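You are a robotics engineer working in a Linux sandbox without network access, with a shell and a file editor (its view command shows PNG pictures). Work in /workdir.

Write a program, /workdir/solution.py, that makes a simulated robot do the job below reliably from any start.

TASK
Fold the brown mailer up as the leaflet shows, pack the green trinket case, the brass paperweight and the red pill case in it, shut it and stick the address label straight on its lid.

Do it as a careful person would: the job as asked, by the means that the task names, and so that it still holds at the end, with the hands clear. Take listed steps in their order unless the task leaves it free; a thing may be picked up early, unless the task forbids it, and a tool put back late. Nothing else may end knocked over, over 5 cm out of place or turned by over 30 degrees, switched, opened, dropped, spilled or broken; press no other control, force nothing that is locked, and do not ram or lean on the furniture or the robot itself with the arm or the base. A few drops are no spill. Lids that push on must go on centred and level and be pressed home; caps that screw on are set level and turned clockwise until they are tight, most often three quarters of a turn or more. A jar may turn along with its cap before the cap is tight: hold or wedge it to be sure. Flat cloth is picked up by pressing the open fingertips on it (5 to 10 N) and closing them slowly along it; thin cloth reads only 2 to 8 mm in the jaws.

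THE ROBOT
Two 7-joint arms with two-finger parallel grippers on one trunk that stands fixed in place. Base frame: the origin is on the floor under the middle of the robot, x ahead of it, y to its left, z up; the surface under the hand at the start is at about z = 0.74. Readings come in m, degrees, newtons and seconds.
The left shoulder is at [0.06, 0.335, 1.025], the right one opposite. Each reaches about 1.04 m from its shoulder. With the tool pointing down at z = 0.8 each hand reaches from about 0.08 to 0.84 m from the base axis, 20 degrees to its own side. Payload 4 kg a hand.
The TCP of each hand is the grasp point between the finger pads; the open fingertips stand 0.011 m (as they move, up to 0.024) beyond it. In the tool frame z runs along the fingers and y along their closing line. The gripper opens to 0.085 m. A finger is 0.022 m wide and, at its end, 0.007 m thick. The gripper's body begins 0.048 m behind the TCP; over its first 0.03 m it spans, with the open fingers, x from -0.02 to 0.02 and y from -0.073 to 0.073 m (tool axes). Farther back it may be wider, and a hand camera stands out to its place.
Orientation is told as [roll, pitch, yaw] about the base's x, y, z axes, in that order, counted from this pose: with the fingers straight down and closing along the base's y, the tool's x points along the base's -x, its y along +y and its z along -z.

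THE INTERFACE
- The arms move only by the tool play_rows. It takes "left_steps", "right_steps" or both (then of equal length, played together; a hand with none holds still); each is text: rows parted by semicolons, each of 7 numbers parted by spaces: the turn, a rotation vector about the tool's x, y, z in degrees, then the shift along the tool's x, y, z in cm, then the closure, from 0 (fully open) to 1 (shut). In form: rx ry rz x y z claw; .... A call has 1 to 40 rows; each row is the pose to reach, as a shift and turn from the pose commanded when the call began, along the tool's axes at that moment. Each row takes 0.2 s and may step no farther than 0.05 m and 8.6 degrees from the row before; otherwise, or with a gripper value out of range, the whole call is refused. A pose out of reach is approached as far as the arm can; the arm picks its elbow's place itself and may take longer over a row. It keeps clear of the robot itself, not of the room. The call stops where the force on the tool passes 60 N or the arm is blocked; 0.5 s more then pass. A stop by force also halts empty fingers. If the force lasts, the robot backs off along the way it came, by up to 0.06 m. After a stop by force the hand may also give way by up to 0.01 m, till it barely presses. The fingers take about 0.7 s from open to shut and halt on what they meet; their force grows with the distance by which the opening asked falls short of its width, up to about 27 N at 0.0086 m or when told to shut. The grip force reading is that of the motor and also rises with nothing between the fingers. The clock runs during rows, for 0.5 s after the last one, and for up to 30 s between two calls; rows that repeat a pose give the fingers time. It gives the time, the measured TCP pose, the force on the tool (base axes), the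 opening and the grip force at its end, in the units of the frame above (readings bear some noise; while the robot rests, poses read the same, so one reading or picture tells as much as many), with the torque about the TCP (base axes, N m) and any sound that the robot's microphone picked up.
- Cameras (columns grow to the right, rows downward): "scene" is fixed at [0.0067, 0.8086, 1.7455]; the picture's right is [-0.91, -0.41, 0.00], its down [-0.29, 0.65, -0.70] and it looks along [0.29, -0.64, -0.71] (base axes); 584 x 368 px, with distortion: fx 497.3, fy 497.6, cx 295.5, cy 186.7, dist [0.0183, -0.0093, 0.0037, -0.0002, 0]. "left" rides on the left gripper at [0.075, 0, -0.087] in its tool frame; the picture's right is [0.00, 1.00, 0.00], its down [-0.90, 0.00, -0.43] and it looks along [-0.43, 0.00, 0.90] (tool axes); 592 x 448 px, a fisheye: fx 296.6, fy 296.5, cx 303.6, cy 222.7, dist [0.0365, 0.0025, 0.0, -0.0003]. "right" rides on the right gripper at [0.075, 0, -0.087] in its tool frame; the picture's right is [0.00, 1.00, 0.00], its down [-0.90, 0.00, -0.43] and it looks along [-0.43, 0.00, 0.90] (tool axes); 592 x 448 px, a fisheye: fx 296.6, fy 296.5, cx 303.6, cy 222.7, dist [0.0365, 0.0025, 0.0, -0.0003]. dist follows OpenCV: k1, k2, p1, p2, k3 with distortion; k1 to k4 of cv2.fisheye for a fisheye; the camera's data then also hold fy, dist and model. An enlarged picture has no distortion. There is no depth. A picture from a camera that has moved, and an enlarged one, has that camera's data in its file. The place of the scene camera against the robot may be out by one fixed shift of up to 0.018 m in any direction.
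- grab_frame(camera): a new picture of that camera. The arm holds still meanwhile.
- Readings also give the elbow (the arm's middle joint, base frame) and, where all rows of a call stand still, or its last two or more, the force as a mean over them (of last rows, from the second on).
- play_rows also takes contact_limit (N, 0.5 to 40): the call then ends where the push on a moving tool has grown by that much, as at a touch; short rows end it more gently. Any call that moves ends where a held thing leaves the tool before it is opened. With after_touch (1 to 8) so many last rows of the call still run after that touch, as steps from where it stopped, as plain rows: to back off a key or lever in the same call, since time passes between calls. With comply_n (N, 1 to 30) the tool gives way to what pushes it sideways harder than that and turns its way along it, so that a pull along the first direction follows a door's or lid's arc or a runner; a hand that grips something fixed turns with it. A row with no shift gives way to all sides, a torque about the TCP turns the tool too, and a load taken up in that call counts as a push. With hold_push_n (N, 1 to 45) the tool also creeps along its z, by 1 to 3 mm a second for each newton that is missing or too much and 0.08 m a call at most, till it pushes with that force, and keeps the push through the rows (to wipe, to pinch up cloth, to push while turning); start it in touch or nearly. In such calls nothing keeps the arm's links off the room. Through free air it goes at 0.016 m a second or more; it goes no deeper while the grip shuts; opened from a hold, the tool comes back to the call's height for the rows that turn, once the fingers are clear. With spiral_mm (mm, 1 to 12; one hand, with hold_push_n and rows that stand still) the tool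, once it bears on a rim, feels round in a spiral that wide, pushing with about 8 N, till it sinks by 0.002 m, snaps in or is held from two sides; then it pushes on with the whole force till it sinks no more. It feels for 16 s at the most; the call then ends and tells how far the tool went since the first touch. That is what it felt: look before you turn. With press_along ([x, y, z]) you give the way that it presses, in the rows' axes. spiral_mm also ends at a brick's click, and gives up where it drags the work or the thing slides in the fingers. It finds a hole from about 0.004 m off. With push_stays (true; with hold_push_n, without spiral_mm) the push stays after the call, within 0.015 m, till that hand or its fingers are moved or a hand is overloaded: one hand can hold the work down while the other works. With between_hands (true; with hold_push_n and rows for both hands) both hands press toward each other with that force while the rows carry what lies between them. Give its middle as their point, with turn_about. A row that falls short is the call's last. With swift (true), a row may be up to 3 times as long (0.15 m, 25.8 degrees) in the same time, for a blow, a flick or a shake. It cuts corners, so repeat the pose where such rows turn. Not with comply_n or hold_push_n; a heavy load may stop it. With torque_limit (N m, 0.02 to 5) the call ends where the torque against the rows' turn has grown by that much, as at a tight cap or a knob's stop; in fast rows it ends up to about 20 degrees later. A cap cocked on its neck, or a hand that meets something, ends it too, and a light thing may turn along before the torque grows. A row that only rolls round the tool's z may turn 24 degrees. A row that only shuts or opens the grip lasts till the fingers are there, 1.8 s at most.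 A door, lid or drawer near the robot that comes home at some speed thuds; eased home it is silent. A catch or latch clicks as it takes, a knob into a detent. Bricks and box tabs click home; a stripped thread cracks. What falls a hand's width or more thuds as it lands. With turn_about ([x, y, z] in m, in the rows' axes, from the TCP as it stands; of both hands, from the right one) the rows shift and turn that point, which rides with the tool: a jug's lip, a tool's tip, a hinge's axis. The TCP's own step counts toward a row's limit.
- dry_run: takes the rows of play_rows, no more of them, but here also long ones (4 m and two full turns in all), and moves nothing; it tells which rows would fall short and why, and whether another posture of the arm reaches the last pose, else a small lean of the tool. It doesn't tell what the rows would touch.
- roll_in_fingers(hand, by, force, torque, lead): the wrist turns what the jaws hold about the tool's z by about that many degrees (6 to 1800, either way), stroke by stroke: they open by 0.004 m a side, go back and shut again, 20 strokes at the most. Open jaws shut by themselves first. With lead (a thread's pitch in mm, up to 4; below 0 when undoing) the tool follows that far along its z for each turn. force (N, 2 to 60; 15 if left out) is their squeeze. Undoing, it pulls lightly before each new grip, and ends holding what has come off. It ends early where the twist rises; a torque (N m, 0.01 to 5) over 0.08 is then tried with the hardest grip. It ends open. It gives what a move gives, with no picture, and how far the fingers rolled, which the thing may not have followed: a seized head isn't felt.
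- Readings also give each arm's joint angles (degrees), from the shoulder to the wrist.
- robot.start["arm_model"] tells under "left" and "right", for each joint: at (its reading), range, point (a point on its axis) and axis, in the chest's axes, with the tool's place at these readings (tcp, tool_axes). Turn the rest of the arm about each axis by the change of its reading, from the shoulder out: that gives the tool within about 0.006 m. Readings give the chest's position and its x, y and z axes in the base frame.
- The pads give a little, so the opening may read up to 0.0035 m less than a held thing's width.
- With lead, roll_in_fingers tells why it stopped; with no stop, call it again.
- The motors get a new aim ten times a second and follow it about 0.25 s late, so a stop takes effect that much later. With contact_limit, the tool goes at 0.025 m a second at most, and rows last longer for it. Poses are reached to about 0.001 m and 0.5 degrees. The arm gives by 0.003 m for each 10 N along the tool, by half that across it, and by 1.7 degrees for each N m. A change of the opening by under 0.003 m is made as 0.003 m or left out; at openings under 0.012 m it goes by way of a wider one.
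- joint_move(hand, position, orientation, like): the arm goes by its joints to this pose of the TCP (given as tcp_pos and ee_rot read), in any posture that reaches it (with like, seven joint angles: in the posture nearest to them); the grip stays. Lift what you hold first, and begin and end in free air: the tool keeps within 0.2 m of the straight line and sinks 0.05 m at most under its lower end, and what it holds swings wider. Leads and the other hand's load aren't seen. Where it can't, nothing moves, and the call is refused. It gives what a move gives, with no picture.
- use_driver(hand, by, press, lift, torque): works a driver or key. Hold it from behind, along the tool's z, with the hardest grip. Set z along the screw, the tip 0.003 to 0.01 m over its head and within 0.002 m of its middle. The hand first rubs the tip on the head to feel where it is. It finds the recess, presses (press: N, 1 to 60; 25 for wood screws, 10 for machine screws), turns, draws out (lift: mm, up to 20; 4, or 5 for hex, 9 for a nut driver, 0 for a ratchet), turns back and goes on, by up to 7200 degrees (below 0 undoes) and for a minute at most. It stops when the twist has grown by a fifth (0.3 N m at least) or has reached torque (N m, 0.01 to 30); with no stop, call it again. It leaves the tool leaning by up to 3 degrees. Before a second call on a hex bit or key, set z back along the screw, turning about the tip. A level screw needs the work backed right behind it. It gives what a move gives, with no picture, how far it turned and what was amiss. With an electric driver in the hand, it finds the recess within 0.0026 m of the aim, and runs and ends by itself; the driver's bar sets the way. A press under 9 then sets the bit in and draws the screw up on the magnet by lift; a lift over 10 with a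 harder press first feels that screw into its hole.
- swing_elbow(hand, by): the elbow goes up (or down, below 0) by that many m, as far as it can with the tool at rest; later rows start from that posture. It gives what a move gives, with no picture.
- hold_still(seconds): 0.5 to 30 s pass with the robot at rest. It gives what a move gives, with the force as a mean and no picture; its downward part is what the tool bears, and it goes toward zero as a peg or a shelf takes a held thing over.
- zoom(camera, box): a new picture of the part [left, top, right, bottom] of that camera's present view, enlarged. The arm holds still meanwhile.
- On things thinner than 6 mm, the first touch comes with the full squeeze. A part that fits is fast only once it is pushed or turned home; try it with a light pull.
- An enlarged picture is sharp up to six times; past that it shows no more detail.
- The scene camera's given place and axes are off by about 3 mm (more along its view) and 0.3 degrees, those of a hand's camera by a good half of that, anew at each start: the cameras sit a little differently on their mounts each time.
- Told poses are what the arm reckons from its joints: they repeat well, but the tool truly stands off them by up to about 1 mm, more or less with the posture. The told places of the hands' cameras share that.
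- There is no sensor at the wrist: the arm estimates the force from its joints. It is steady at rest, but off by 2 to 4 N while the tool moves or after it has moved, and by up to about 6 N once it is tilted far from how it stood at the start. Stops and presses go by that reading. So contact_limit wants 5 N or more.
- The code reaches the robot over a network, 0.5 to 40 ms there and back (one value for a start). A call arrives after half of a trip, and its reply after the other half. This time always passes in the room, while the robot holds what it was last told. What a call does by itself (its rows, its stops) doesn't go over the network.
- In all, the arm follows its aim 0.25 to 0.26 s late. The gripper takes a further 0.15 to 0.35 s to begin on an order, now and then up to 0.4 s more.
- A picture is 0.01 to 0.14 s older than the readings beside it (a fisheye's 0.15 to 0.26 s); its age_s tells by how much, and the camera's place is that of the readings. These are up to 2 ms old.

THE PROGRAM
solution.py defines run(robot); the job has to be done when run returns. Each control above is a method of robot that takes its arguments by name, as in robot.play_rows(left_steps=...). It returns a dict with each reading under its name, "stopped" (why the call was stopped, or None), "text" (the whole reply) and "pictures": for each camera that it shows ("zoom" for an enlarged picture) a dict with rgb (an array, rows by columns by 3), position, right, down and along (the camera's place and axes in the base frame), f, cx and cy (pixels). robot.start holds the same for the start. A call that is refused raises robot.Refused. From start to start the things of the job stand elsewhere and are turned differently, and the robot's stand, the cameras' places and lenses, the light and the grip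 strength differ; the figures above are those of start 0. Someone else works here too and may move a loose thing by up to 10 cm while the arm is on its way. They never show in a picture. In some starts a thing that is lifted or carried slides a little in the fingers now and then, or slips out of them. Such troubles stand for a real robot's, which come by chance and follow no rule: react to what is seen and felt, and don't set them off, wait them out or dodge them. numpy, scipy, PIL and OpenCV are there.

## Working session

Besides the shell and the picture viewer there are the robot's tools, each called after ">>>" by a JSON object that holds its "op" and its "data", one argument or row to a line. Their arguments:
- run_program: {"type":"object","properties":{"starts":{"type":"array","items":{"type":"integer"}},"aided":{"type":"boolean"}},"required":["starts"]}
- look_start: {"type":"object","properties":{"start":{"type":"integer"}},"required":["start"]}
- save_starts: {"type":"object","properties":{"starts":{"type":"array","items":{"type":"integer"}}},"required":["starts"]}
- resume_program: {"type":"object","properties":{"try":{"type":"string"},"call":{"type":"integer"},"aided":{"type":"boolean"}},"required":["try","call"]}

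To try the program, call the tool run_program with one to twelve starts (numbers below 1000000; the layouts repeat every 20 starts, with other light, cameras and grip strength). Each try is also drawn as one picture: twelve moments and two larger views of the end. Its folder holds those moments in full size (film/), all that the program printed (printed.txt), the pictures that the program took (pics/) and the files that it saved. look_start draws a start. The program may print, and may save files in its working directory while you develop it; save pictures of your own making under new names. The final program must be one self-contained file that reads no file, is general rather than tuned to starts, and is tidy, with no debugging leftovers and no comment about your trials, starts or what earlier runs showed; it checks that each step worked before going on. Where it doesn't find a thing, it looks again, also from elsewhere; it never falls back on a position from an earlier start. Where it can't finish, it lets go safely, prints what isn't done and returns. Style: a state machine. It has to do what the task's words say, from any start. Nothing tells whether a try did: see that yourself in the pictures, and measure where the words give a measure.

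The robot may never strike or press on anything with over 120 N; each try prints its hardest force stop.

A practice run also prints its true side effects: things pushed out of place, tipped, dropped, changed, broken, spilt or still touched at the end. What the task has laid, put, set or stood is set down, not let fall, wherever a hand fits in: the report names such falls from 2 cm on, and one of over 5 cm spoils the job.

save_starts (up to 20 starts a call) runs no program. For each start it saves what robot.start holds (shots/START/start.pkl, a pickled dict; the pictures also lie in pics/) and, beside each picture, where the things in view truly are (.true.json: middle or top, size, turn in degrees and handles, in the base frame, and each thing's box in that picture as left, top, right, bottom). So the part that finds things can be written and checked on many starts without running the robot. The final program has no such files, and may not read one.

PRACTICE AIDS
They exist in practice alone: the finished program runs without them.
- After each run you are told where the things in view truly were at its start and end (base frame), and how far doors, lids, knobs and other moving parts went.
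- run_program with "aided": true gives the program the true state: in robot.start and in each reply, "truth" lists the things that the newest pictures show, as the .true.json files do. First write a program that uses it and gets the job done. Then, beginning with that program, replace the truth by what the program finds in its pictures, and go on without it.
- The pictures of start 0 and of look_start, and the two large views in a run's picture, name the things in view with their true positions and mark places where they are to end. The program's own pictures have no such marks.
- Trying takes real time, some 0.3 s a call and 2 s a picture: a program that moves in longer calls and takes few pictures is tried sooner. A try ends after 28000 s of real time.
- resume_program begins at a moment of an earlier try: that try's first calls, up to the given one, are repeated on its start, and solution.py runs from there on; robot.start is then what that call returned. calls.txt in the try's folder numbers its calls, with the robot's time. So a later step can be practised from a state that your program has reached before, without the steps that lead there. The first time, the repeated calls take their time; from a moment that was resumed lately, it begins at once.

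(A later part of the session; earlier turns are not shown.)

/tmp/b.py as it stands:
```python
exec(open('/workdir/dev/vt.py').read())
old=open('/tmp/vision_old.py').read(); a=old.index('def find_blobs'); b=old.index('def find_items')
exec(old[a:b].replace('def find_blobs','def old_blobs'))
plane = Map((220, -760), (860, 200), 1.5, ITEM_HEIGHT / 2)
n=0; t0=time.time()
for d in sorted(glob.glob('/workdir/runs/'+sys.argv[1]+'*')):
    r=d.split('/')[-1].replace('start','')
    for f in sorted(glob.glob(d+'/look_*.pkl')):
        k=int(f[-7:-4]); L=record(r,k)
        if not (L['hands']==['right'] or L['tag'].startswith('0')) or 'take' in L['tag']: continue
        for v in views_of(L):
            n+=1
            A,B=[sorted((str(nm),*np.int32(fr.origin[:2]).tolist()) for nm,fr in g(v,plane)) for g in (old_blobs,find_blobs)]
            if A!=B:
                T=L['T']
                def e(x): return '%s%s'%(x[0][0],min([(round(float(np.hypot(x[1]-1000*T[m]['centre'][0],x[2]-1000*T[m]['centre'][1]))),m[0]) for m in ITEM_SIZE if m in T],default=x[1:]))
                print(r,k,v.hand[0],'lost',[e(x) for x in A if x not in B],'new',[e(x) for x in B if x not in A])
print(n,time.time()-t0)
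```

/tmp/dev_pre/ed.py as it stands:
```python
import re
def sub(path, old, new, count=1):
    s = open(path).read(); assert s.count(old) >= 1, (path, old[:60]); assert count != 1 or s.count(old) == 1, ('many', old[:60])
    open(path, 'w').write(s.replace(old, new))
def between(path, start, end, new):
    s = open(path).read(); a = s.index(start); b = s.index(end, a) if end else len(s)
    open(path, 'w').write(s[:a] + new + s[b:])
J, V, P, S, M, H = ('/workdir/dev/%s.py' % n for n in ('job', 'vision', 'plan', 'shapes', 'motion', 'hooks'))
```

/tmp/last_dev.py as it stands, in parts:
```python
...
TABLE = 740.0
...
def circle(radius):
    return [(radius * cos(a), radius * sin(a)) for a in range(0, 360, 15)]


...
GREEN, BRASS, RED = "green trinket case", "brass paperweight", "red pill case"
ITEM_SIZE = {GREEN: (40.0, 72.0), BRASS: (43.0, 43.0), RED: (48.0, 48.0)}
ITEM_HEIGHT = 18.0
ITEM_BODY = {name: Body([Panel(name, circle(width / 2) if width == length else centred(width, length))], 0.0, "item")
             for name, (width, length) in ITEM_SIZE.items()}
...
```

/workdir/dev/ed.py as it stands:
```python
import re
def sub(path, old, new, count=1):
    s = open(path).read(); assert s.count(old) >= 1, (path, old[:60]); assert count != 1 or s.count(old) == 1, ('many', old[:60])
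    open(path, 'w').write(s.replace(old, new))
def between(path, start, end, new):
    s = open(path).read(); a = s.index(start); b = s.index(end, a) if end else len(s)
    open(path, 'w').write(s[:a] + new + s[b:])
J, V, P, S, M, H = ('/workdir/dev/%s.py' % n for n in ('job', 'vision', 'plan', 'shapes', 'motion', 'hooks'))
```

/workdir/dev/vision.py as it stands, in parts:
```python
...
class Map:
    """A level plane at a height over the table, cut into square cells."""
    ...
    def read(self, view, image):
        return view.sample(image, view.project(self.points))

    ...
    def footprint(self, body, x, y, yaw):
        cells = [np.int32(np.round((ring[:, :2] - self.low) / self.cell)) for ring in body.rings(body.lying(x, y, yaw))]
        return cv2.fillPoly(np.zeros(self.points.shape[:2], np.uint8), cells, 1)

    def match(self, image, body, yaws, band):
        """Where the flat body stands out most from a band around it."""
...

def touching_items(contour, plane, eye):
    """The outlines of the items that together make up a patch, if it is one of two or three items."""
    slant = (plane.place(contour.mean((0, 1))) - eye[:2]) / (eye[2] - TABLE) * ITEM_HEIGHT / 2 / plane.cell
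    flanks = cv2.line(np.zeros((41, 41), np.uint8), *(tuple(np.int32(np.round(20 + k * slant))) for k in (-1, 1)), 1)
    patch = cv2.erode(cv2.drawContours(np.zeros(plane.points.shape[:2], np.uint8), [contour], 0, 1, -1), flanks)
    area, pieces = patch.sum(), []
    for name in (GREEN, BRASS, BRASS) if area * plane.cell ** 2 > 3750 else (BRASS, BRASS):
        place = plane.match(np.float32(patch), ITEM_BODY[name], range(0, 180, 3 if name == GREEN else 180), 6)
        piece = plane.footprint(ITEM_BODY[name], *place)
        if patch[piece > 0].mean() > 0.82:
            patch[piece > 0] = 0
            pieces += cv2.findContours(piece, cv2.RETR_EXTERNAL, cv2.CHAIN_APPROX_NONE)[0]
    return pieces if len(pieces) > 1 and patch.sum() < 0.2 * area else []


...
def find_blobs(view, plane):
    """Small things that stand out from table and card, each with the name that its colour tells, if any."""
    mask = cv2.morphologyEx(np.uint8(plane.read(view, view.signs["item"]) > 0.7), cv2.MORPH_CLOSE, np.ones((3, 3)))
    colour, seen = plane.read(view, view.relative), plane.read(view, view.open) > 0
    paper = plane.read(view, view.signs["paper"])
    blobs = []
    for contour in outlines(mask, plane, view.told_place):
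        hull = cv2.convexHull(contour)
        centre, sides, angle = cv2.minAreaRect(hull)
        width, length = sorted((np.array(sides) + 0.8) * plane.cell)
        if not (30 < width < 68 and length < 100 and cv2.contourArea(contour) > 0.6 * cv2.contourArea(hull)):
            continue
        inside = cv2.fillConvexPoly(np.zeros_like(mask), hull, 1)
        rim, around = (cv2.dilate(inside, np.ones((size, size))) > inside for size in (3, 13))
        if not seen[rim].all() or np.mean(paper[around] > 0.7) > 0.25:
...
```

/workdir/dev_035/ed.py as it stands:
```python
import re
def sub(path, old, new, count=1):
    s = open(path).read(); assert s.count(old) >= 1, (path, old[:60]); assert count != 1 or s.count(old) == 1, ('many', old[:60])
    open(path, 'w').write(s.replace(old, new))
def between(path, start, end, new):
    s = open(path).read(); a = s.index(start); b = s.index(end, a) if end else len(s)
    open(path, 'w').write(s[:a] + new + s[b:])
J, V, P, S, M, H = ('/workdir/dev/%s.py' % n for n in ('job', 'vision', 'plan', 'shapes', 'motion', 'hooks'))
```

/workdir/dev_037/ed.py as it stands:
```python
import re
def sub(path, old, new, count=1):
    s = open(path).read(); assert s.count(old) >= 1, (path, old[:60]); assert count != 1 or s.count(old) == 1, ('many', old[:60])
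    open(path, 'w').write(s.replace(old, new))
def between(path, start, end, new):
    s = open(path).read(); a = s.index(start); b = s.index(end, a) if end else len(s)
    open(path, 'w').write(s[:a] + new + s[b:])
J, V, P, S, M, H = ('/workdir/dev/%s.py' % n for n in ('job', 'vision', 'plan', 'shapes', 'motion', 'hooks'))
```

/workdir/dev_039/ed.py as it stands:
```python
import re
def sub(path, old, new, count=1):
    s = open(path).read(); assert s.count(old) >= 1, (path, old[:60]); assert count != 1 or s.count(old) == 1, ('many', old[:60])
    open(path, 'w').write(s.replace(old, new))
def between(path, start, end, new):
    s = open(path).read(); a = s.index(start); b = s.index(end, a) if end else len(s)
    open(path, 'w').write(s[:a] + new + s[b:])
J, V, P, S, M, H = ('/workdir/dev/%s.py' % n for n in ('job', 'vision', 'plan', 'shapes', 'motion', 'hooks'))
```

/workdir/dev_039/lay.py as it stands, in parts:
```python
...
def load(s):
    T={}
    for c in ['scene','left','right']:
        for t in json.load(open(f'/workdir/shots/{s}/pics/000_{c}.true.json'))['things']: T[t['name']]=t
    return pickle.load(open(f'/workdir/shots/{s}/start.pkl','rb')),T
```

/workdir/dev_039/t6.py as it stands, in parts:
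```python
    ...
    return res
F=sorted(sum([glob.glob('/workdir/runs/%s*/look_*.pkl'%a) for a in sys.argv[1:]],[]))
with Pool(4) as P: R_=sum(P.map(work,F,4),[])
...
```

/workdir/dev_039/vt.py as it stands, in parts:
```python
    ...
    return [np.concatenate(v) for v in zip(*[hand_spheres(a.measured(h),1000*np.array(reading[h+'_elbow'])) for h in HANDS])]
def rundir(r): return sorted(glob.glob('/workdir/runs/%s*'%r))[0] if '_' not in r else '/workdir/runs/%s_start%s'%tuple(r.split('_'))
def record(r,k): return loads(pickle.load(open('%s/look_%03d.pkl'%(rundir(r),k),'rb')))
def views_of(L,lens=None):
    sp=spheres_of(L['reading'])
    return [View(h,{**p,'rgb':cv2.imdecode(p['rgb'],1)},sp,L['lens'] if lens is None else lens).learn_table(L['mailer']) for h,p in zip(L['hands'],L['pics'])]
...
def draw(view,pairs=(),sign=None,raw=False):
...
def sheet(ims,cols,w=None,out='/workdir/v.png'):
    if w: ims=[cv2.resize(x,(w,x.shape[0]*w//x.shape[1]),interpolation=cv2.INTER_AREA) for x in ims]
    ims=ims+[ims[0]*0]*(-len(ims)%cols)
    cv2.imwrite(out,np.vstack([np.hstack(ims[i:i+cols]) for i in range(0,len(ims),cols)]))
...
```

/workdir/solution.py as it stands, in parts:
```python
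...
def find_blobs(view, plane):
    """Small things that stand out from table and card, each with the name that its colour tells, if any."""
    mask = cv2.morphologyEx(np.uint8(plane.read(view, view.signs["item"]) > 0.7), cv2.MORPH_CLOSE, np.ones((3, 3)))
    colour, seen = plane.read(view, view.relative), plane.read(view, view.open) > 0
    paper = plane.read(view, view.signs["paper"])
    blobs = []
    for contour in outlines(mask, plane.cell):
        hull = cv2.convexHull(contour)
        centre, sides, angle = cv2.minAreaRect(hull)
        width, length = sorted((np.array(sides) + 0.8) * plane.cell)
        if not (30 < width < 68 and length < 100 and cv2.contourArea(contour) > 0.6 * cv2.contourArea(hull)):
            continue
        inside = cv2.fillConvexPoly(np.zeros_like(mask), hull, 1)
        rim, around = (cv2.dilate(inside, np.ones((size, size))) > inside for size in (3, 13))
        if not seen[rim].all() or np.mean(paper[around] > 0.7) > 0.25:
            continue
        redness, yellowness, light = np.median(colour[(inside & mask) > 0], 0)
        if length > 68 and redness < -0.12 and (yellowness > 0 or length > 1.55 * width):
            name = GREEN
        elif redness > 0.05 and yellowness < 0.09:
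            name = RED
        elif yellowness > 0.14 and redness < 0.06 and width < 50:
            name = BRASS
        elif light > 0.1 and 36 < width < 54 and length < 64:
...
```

View /workdir/v.png

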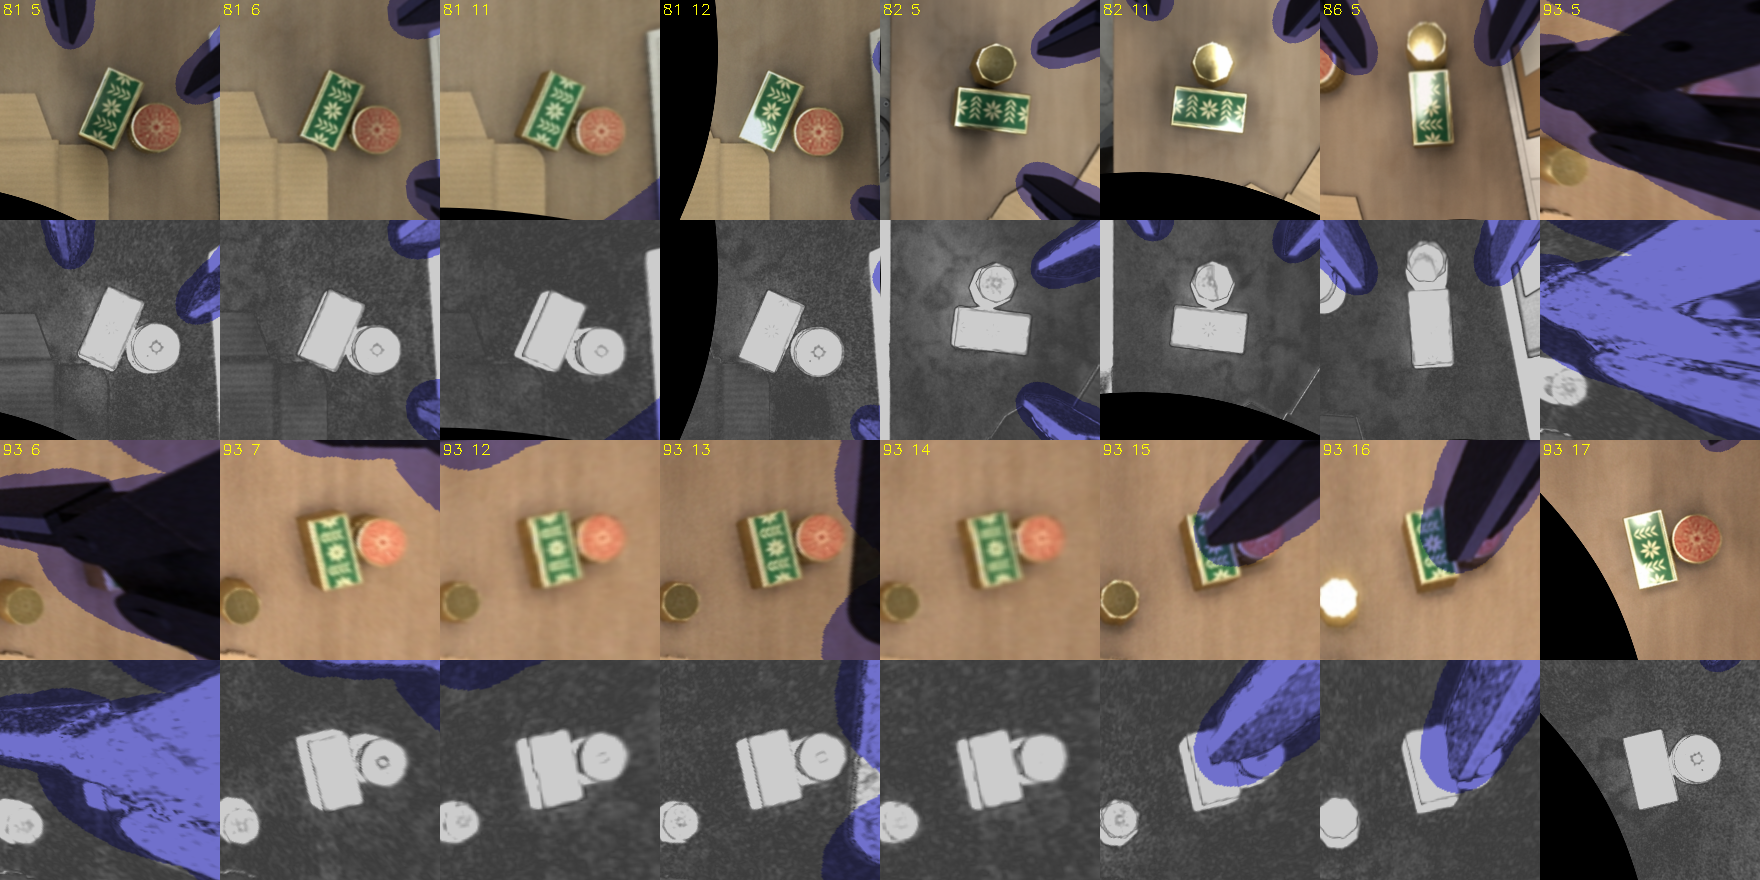

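```bash
cd /workdir; cat > /tmp/e.py <<'E'
exec(open('/workdir/dev/ed.py').read())
between(V,'def touching_items','def find_blobs','''def touching_items(patch, plane, eye):
    """The outlines of the items that make up a patch, if it is one of two or three items."""
    cells = cv2.findNonZero(patch)
    slant = (plane.place(cells.mean((0, 1))) - eye[:2]) / (eye[2] - TABLE) * ITEM_HEIGHT / 2 / plane.cell
    flanks = cv2.line(np.zeros((41, 41), np.uint8), *(tuple(np.int32(np.round(20 + k * slant))) for k in (-1, 1)), 1)
    patch = cv2.erode(patch, flanks)
    area, pieces = patch.sum() * plane.cell ** 2, []
    if area < 2400 or (np.sort(cv2.minAreaRect(cv2.findNonZero(patch))[1]) * plane.cell < (58, 84)).all():
        return []
    for name in (GREEN, BRASS, BRASS) if area > 3400 else (BRASS, BRASS):
        place = plane.match(np.float32(patch), ITEM_BODY[name], range(0, 180, 3 if name == GREEN else 180), 6)
        piece = plane.footprint(ITEM_BODY[name], *place)
        if patch[piece > 0].mean() > (0.85 if name == GREEN else 0.65):
            patch[piece > 0] = 0
            pieces += cv2.findContours(piece, cv2.RETR_EXTERNAL, cv2.CHAIN_APPROX_NONE)[0]
    return pieces if len(pieces) > 1 and patch.sum() * plane.cell ** 2 < 0.2 * area else []


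def outlines(mask, doubtful, plane, eye):
    """The outline of each patch of the mask, or of the items in it where several touch each other."""
    for contour in cv2.findContours(mask, cv2.RETR_EXTERNAL, cv2.CHAIN_APPROX_NONE)[0]:
        pieces = []
        if 2900 < cv2.contourArea(contour) * plane.cell ** 2 < 9000:
            patch = cv2.drawContours(np.zeros_like(mask), [contour], 0, 1, -1)
            if doubtful[patch > 0].mean() < 0.6 and patch.sum() == patch[1:-1, 1:-1].sum():
                pieces = touching_items(patch, plane, eye)
        yield from pieces or [contour]


''')
sub(V,'outlines(mask, plane, view.told_place):','outlines(mask, ~seen | (paper > 0.7), plane, view.told_place):')
E
python3 /tmp/e.py; python3 /tmp/b.py '03[35]' & python3 /tmp/b.py '03[678]' > /tmp/o2 & python3 /tmp/b.py '040' > /tmp/o3; wait; cat /tmp/o2 /tmp/o3
```

```text
035_33 1 l lost [] new ["N(149, 'b')", "N(172, 'b')", "g(154, 'b')"]
225 79.96442008018494
038_65 43 r lost [] new ["b(3, 'b')", "r(4, 'r')"]
038_65 44 r lost [] new ["N(3, 'b')", "r(4, 'r')"]
038_65 46 r lost [] new ["N(3, 'b')", "r(4, 'r')"]
038_65 47 r lost [] new ["N(0, 'r')", "N(2, 'b')"]
038_65 49 r lost [] new ["N(3, 'b')", "r(4, 'r')"]
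038_65 50 r lost [] new ["N(0, 'r')", "N(2, 'b')"]
038_65 52 r lost [] new ["N(3, 'b')", "r(4, 'r')"]
038_65 53 r lost [] new ["N(0, 'r')", "N(4, 'b')"]
038_65 56 r lost [] new ["N(3, 'b')", "r(4, 'r')"]
038_65 57 r lost [] new ["N(0, 'r')", "N(4, 'b')"]
038_65 59 r lost [] new ["N(3, 'b')", "r(4, 'r')"]
038_65 60 r lost [] new ["N(0, 'r')", "N(4, 'b')"]
038_65 62 r lost [] new ["N(3, 'b')", "r(4, 'r')"]
038_65 63 r lost [] new ["N(0, 'r')", "N(2, 'b')"]
038_65 65 r lost [] new ["N(3, 'b')", "r(4, 'r')"]
038_65 66 r lost [] new ["N(0, 'r')", "N(3, 'b')"]
038_69 1 r lost [] new ["N(90, 'g')", "N(82, 'g')"]
346 115.1878170967102
040_81 5 r lost [] new ["g(1, 'g')", "r(0, 'r')"]
040_81 6 r lost [] new ["g(2, 'g')", "r(3, 'r')"]
040_81 7 r lost [] new ["g(3, 'g')", "r(2, 'r')"]
040_81 8 l lost [] new ["g(2, 'g')", "r(5, 'r')"]
040_81 9 l lost [] new ["g(2, 'g')", "r(2, 'r')"]
040_81 10 l lost [] new ["g(3, 'g')", "r(2, 'r')"]
040_81 11 r lost [] new ["g(2, 'g')", "r(3, 'r')"]
040_81 12 r lost [] new ["g(3, 'g')", "r(4, 'r')"]
040_82 5 r lost [] new ["b(4, 'b')", "g(1, 'g')"]
040_82 6 r lost [] new ["N(3, 'b')", "g(3, 'g')"]
040_82 7 r lost [] new ["N(3, 'b')", "g(3, 'g')"]
040_82 8 l lost [] new ["b(8, 'b')", "g(2, 'g')"]
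040_82 8 r lost [] new ["b(4, 'b')", "g(0, 'g')"]
040_82 9 r lost [] new ["N(4, 'b')"]
040_82 11 r lost [] new ["b(2, 'b')", "g(2, 'g')"]
040_86 5 r lost [] new ["b(1, 'b')", "g(3, 'g')"]
040_93 7 r lost [] new ["g(1, 'g')", "r(1, 'r')"]
040_93 9 r lost [] new ["g(1, 'g')", "r(2, 'r')"]
040_93 10 r lost [] new ["g(1, 'g')", "r(2, 'r')"]
040_93 11 r lost [] new ["g(1, 'g')", "r(1, 'r')"]
040_93 12 r lost [] new ["g(2, 'g')", "r(2, 'r')"]
040_93 13 r lost [] new ["g(2, 'g')", "r(2, 'r')"]
040_93 14 r lost [] new ["g(1, 'g')", "r(3, 'r')"]
040_93 17 r lost [] new ["g(1, 'g')", "r(3, 'r')"]
040_93 18 r lost [] new ["g(1, 'g')", "r(3, 'r')"]
040_93 19 r lost [] new ["g(2, 'g')", "r(1, 'r')"]
040_93 20 r lost [] new ["g(2, 'g')", "r(1, 'r')"]
040_93 21 r lost [] new ["g(1, 'g')", "r(1, 'r')"]
040_93 22 r lost [] new ["g(1, 'g')", "r(3, 'r')"]
040_93 23 r lost [] new ["g(1, 'g')", "r(4, 'r')"]
040_93 24 r lost [] new ["g(1, 'g')", "r(3, 'r')"]
040_93 27 r lost [] new ["g(1, 'g')", "r(3, 'r')"]
040_93 28 r lost [] new ["g(1, 'g')", "r(3, 'r')"]
040_93 29 r lost [] new ["g(1, 'g')", "r(1, 'r')"]
040_93 30 r lost [] new ["g(1, 'g')", "r(1, 'r')"]
103 41.702728509902954
```

```bash
cd /workdir; cat > /tmp/d.py <<'E'
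exec(open('/workdir/dev/vt.py').read())
plane = Map((220, -760), (860, 200), 1.5, ITEM_HEIGHT / 2); ims=[]
for r,k,h in eval(sys.argv[1]):
    L=record(r,k); v=[x for x in views_of(L) if x.hand[0]==h][0]
    im=np.ascontiguousarray(plane.read(v,draw(v))); m=np.ascontiguousarray(plane.read(v,draw(v,sign='item')))
    for n,f in find_blobs(v,plane):
        print(n,f.origin); cv2.circle(m,tuple(np.int32((f.origin[:2]-plane.low)/1.5)),20,(0,0,255),2)
    ims+=[im,m]
sheet(ims,4)
E
python3 /tmp/d.py "[('035_33',1,'l'),('038_69',1,'r')]"
```

```text
None [ 493.7 -103.1  740. ]
green trinket case [ 565.  -101.5  740. ]
None [613. -97. 740.]
None [661.  -80.5 740. ]
brass paperweight [ 617.1 -246.6  740. ]
green trinket case [ 712.2 -303.1  740. ]
None [ 553.  -182.5  740. ]
None [ 595. -169.  740.]
green trinket case [ 609.6 -249.5  740. ]
None [ 401.2 -335.7  740. ]
brass paperweight [ 488.5 -380.5  740. ]
```

View /workdir/v.png

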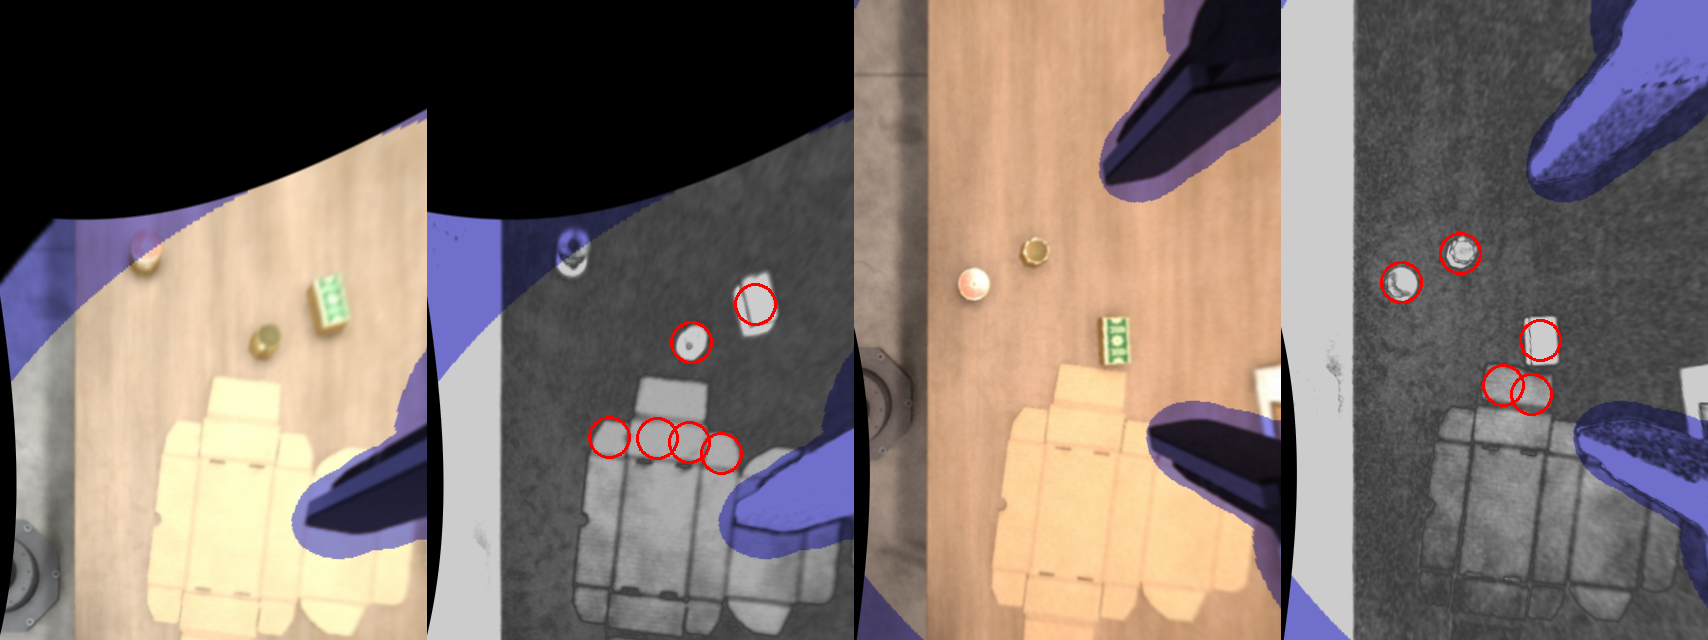

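```bash
cd /workdir; cat > /tmp/g.py <<'E'
exec(open('/workdir/dev/vt.py').read())
plane = Map((220, -760), (860, 200), 1.5, ITEM_HEIGHT / 2)
out=[]
for d in sorted(glob.glob('/workdir/runs/'+sys.argv[1]+'*')):
    r=d.split('/')[-1].replace('start','')
    for f in sorted(glob.glob(d+'/look_*.pkl')):
        k=int(f[-7:-4]); L=record(r,k)
        if not (L['hands']==['right'] or L['tag'].startswith('0')) or 'take' in L['tag']: continue
        T=L['T']
        for v in views_of(L):
            s=plane.read(v,v.signs['item'])
            for nm,fr in find_blobs(v,plane):
                m=plane.footprint(ITEM_BODY[BRASS],*fr.origin[:2],0)>0
                dd=min([(round(float(np.hypot(*(fr.origin[:2]-1000*np.array(T[n]['centre'][:2]))))),n[0]) for n in ITEM_SIZE if n in T],default=(999,'?'))
                vals=s[m]; vals=vals[vals>0.7]
                out.append((r,k,v.hand[0],str(nm)[0],dd,round(float(np.median(vals)),2),round(float(np.mean(vals>1.1)),2),np.int32(fr.origin[:2]).tolist()))
pickle.dump(out,open('/tmp/g%s.pkl'%sys.argv[2],'wb'))
E
python3 /tmp/g.py '03[35]' 1 & python3 /tmp/g.py '03[678]' 2 & python3 /tmp/g.py '040' 3; wait; python3 - <<'E'
import pickle,numpy as np
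o=sum((pickle.load(open('/tmp/g%d.pkl'%i,'rb')) for i in (1,2,3)),[])
good=[x for x in o if x[4][0]<12]; bad=[x for x in o if x[4][0]>=12]
print(len(good),len(bad))
for x in sorted(good,key=lambda x:x[6])[:14]: print('good',x)
for x in bad: print('bad',x)
print('wrong names',[x for x in good if x[3] not in ('N',x[4][1])])
E
```

```text
1016 30
good ('033_0', 1, 'r', 'b', (2, 'b'), 0.95, 0.25, [456, -349])
good ('038_75', 2, 'l', 'b', (1, 'b'), 0.98, 0.34, [669, -164])
good ('036_15', 2, 'l', 'b', (1, 'b'), 1.0, 0.35, [671, -164])
good ('037_47', 2, 'r', 'b', (1, 'b'), 1.01, 0.35, [495, -298])
good ('037_55', 1, 'l', 'r', (2, 'r'), 1.01, 0.36, [390, -292])
good ('035_24', 1, 'l', 'b', (5, 'b'), 1.04, 0.38, [334, -180])
good ('037_44', 1, 'l', 'b', (4, 'b'), 1.03, 0.38, [339, -181])
good ('033_0', 1, 'l', 'b', (6, 'b'), 1.03, 0.39, [457, -344])
good ('035_35', 1, 'l', 'r', (2, 'r'), 1.02, 0.39, [388, -295])
good ('038_65', 45, 'r', 'b', (1, 'b'), 1.01, 0.4, [436, -488])
good ('035_27', 2, 'r', 'b', (2, 'b'), 1.04, 0.41, [496, -296])
good ('038_63', 45, 'r', 'b', (5, 'b'), 0.99, 0.41, [647, -510])
good ('033_8', 1, 'r', 'b', (6, 'b'), 1.06, 0.42, [467, -146])
good ('035_77', 1, 'r', 'N', (2, 'b'), 1.03, 0.42, [449, -433])
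bad ('033_14', 1, 'l', 'r', (14, 'r'), 1.2, 0.86, [722, -212])
bad ('033_14', 1, 'l', 'g', (13, 'g'), 1.2, 0.94, [465, -247])
bad ('033_14', 2, 'l', 'r', (17, 'r'), 1.2, 0.81, [723, -215])
bad ('033_6', 1, 'r', 'g', (141, 'g'), 1.2, 0.91, [811, -230])
bad ('033_6', 2, 'l', 'g', (12, 'g'), 1.2, 0.9, [679, -199])
bad ('035_32', 1, 'l', 'r', (13, 'r'), 1.2, 0.87, [377, -275])
bad ('035_33', 1, 'l', 'N', (188, 'b'), 0.93, 0.0, [493, -103])
bad ('035_33', 1, 'l', 'g', (153, 'b'), 0.93, 0.0, [565, -101])
bad ('035_33', 1, 'l', 'N', (149, 'b'), 0.92, 0.0, [613, -97])
bad ('035_33', 1, 'l', 'N', (172, 'b'), 0.93, 0.0, [661, -80])
bad ('035_35', 1, 'l', 'g', (186, 'b'), 1.2, 0.9, [836, -246])
bad ('035_35', 1, 'r', 'N', (171, 'b'), 1.2, 0.91, [832, -218])
bad ('035_35', 2, 'l', 'g', (193, 'b'), 1.2, 0.93, [837, -261])
bad ('035_5', 1, 'l', 'r', (13, 'r'), 1.2, 0.9, [374, -243])
bad ('035_77', 1, 'r', 'N', (242, 'r'), 1.2, 0.91, [828, -160])
bad ('035_77', 2, 'l', 'g', (229, 'r'), 1.2, 0.93, [831, -202])
bad ('036_10', 1, 'l', 'r', (20, 'r'), 1.2, 0.78, [482, -354])
bad ('036_15', 1, 'l', 'r', (12, 'r'), 1.0, 0.38, [393, -306])
bad ('036_15', 1, 'r', 'N', (168, 'b'), 1.2, 0.91, [831, -211])
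bad ('036_15', 2, 'l', 'g', (195, 'b'), 1.2, 0.92, [839, -261])
bad ('037_45', 1, 'l', 'r', (16, 'r'), 1.2, 0.92, [373, -246])
bad ('037_46', 1, 'r', 'g', (140, 'g'), 1.2, 0.93, [809, -233])
bad ('037_47', 1, 'l', 'g', (429, 'g'), 1.2, 0.91, [660, 183])
bad ('037_55', 1, 'r', 'N', (171, 'b'), 1.2, 0.92, [832, -218])
bad ('037_55', 2, 'l', 'g', (193, 'b'), 1.2, 0.92, [838, -259])
bad ('038_65', 1, 'l', 'r', (12, 'r'), 1.2, 0.84, [375, -243])
bad ('038_69', 1, 'r', 'N', (90, 'g'), 0.81, 0.0, [553, -182])
bad ('038_69', 1, 'r', 'N', (82, 'g'), 0.84, 0.0, [595, -169])
bad ('038_75', 1, 'l', 'r', (14, 'r'), 1.04, 0.42, [390, -307])
bad ('040_86', 1, 'l', 'g', (156, 'g'), 1.2, 0.91, [810, -269])
wrong names [('036_16', 53, 'r', 'r', (11, 'b'), 1.2, 0.94, [516, -119]), ('036_16', 54, 'r', 'r', (3, 'b'), 1.2, 0.79, [511, -132]), ('036_16', 62, 'r', 'r', (11, 'b'), 1.2, 0.94, [516, -120]), ('036_16', 63, 'r', 'r', (3, 'b'), 1.2, 0.81, [511, -132])]
```

```bash
cd /workdir; cat > /tmp/e.py <<'E'
exec(open('/workdir/dev/ed.py').read())
sub(V,'''    mask = cv2.morphologyEx(np.uint8(plane.read(view, view.signs["item"]) > 0.7), cv2.MORPH_CLOSE, np.ones((3, 3)))
    colour, seen = plane.read(view, view.relative), plane.read(view, view.open) > 0
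    paper = plane.read(view, view.signs["paper"])
''','''    item, paper = plane.read(view, view.signs["item"]), plane.read(view, view.signs["paper"])
    mask = cv2.morphologyEx(np.uint8(item > 0.7), cv2.MORPH_CLOSE, np.ones((3, 3)))
    colour, seen = plane.read(view, view.relative), plane.read(view, view.open) > 0
''')
sub(V,'''        if not seen[rim].all() or np.mean(paper[around] > 0.7) > 0.25:
''','''        if not seen[rim].all() or np.mean(paper[around] > 0.7) > 0.25 or np.mean(item[inside > 0] > 1.1) < 0.06:
''')
E
python3 /tmp/e.py; python3 /tmp/g.py '03[35]' 4 & python3 /tmp/g.py '03[678]' 5 & python3 /tmp/g.py '040' 6; wait; python3 - <<'E'
import pickle,numpy as np
a=sum((pickle.load(open('/tmp/g%d.pkl'%i,'rb')) for i in (1,2,3)),[]); b=sum((pickle.load(open('/tmp/g%d.pkl'%i,'rb')) for i in (4,5,6)),[])
for x in a:
    if x not in b: print('gone',x)
print(len(a),len(b))
E
grep -o "FAULTS *=.*" runs/040_start81/solution.py | head -2; cat dev/build.py
```

```text
gone ('035_33', 1, 'l', 'N', (188, 'b'), 0.93, 0.0, [493, -103])
gone ('035_33', 1, 'l', 'g', (153, 'b'), 0.93, 0.0, [565, -101])
gone ('035_33', 1, 'l', 'N', (149, 'b'), 0.92, 0.0, [613, -97])
gone ('035_33', 1, 'l', 'N', (172, 'b'), 0.93, 0.0, [661, -80])
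gone ('038_69', 1, 'r', 'N', (90, 'g'), 0.81, 0.0, [553, -182])
gone ('038_69', 1, 'r', 'N', (82, 'g'), 0.84, 0.0, [595, -169])
1046 1040
FAULTS = {'beside':{81:(RED,(46,0),'g'),82:(BRASS,(44,0),'g'),86:(BRASS,(0,60),'g'),93:(RED,(46,0),'d')}}
"""build.py [last=N] [from=RUN:STEP] [guide=1]"""
import sys, pickle, glob
o = dict(a.split('=') for a in sys.argv[1:])
res = None
if 'from' in o:
    r, st = o['from'].split(':'); d = sorted(glob.glob("/workdir/runs/%s*" % r))[0]
    res = pickle.load(open('%s/state_%s.pkl' % (d, st), 'rb'))
    print('resume', d.split('/')[-1], 'call', res['n'])
src = ''.join(open('/workdir/dev/%s.py' % n).read() for n in ('motion', 'shapes', 'vision', 'plan', 'job', 'dbg', 'hooks'))
open('/workdir/solution.py', 'w').write(src + '\nFAULTS = %s\nRESUME = %r\nLAST_STEP = %d\nGUIDE = %d\n' % (o.get('faults', '{}'), res, int(o.get('last', 99)), int(o.get('guide', 0))))
```

```bash
cd /workdir; python3 dev/build.py last=1 "faults={'beside':{81:(RED,(46,0),'g'),82:(BRASS,(44,0),'g'),86:(BRASS,(0,60),'g'),93:(RED,(46,0),'d')}}"; python3 -c "import ast;ast.parse(open('solution.py').read())"
```

```text
(no output)
```

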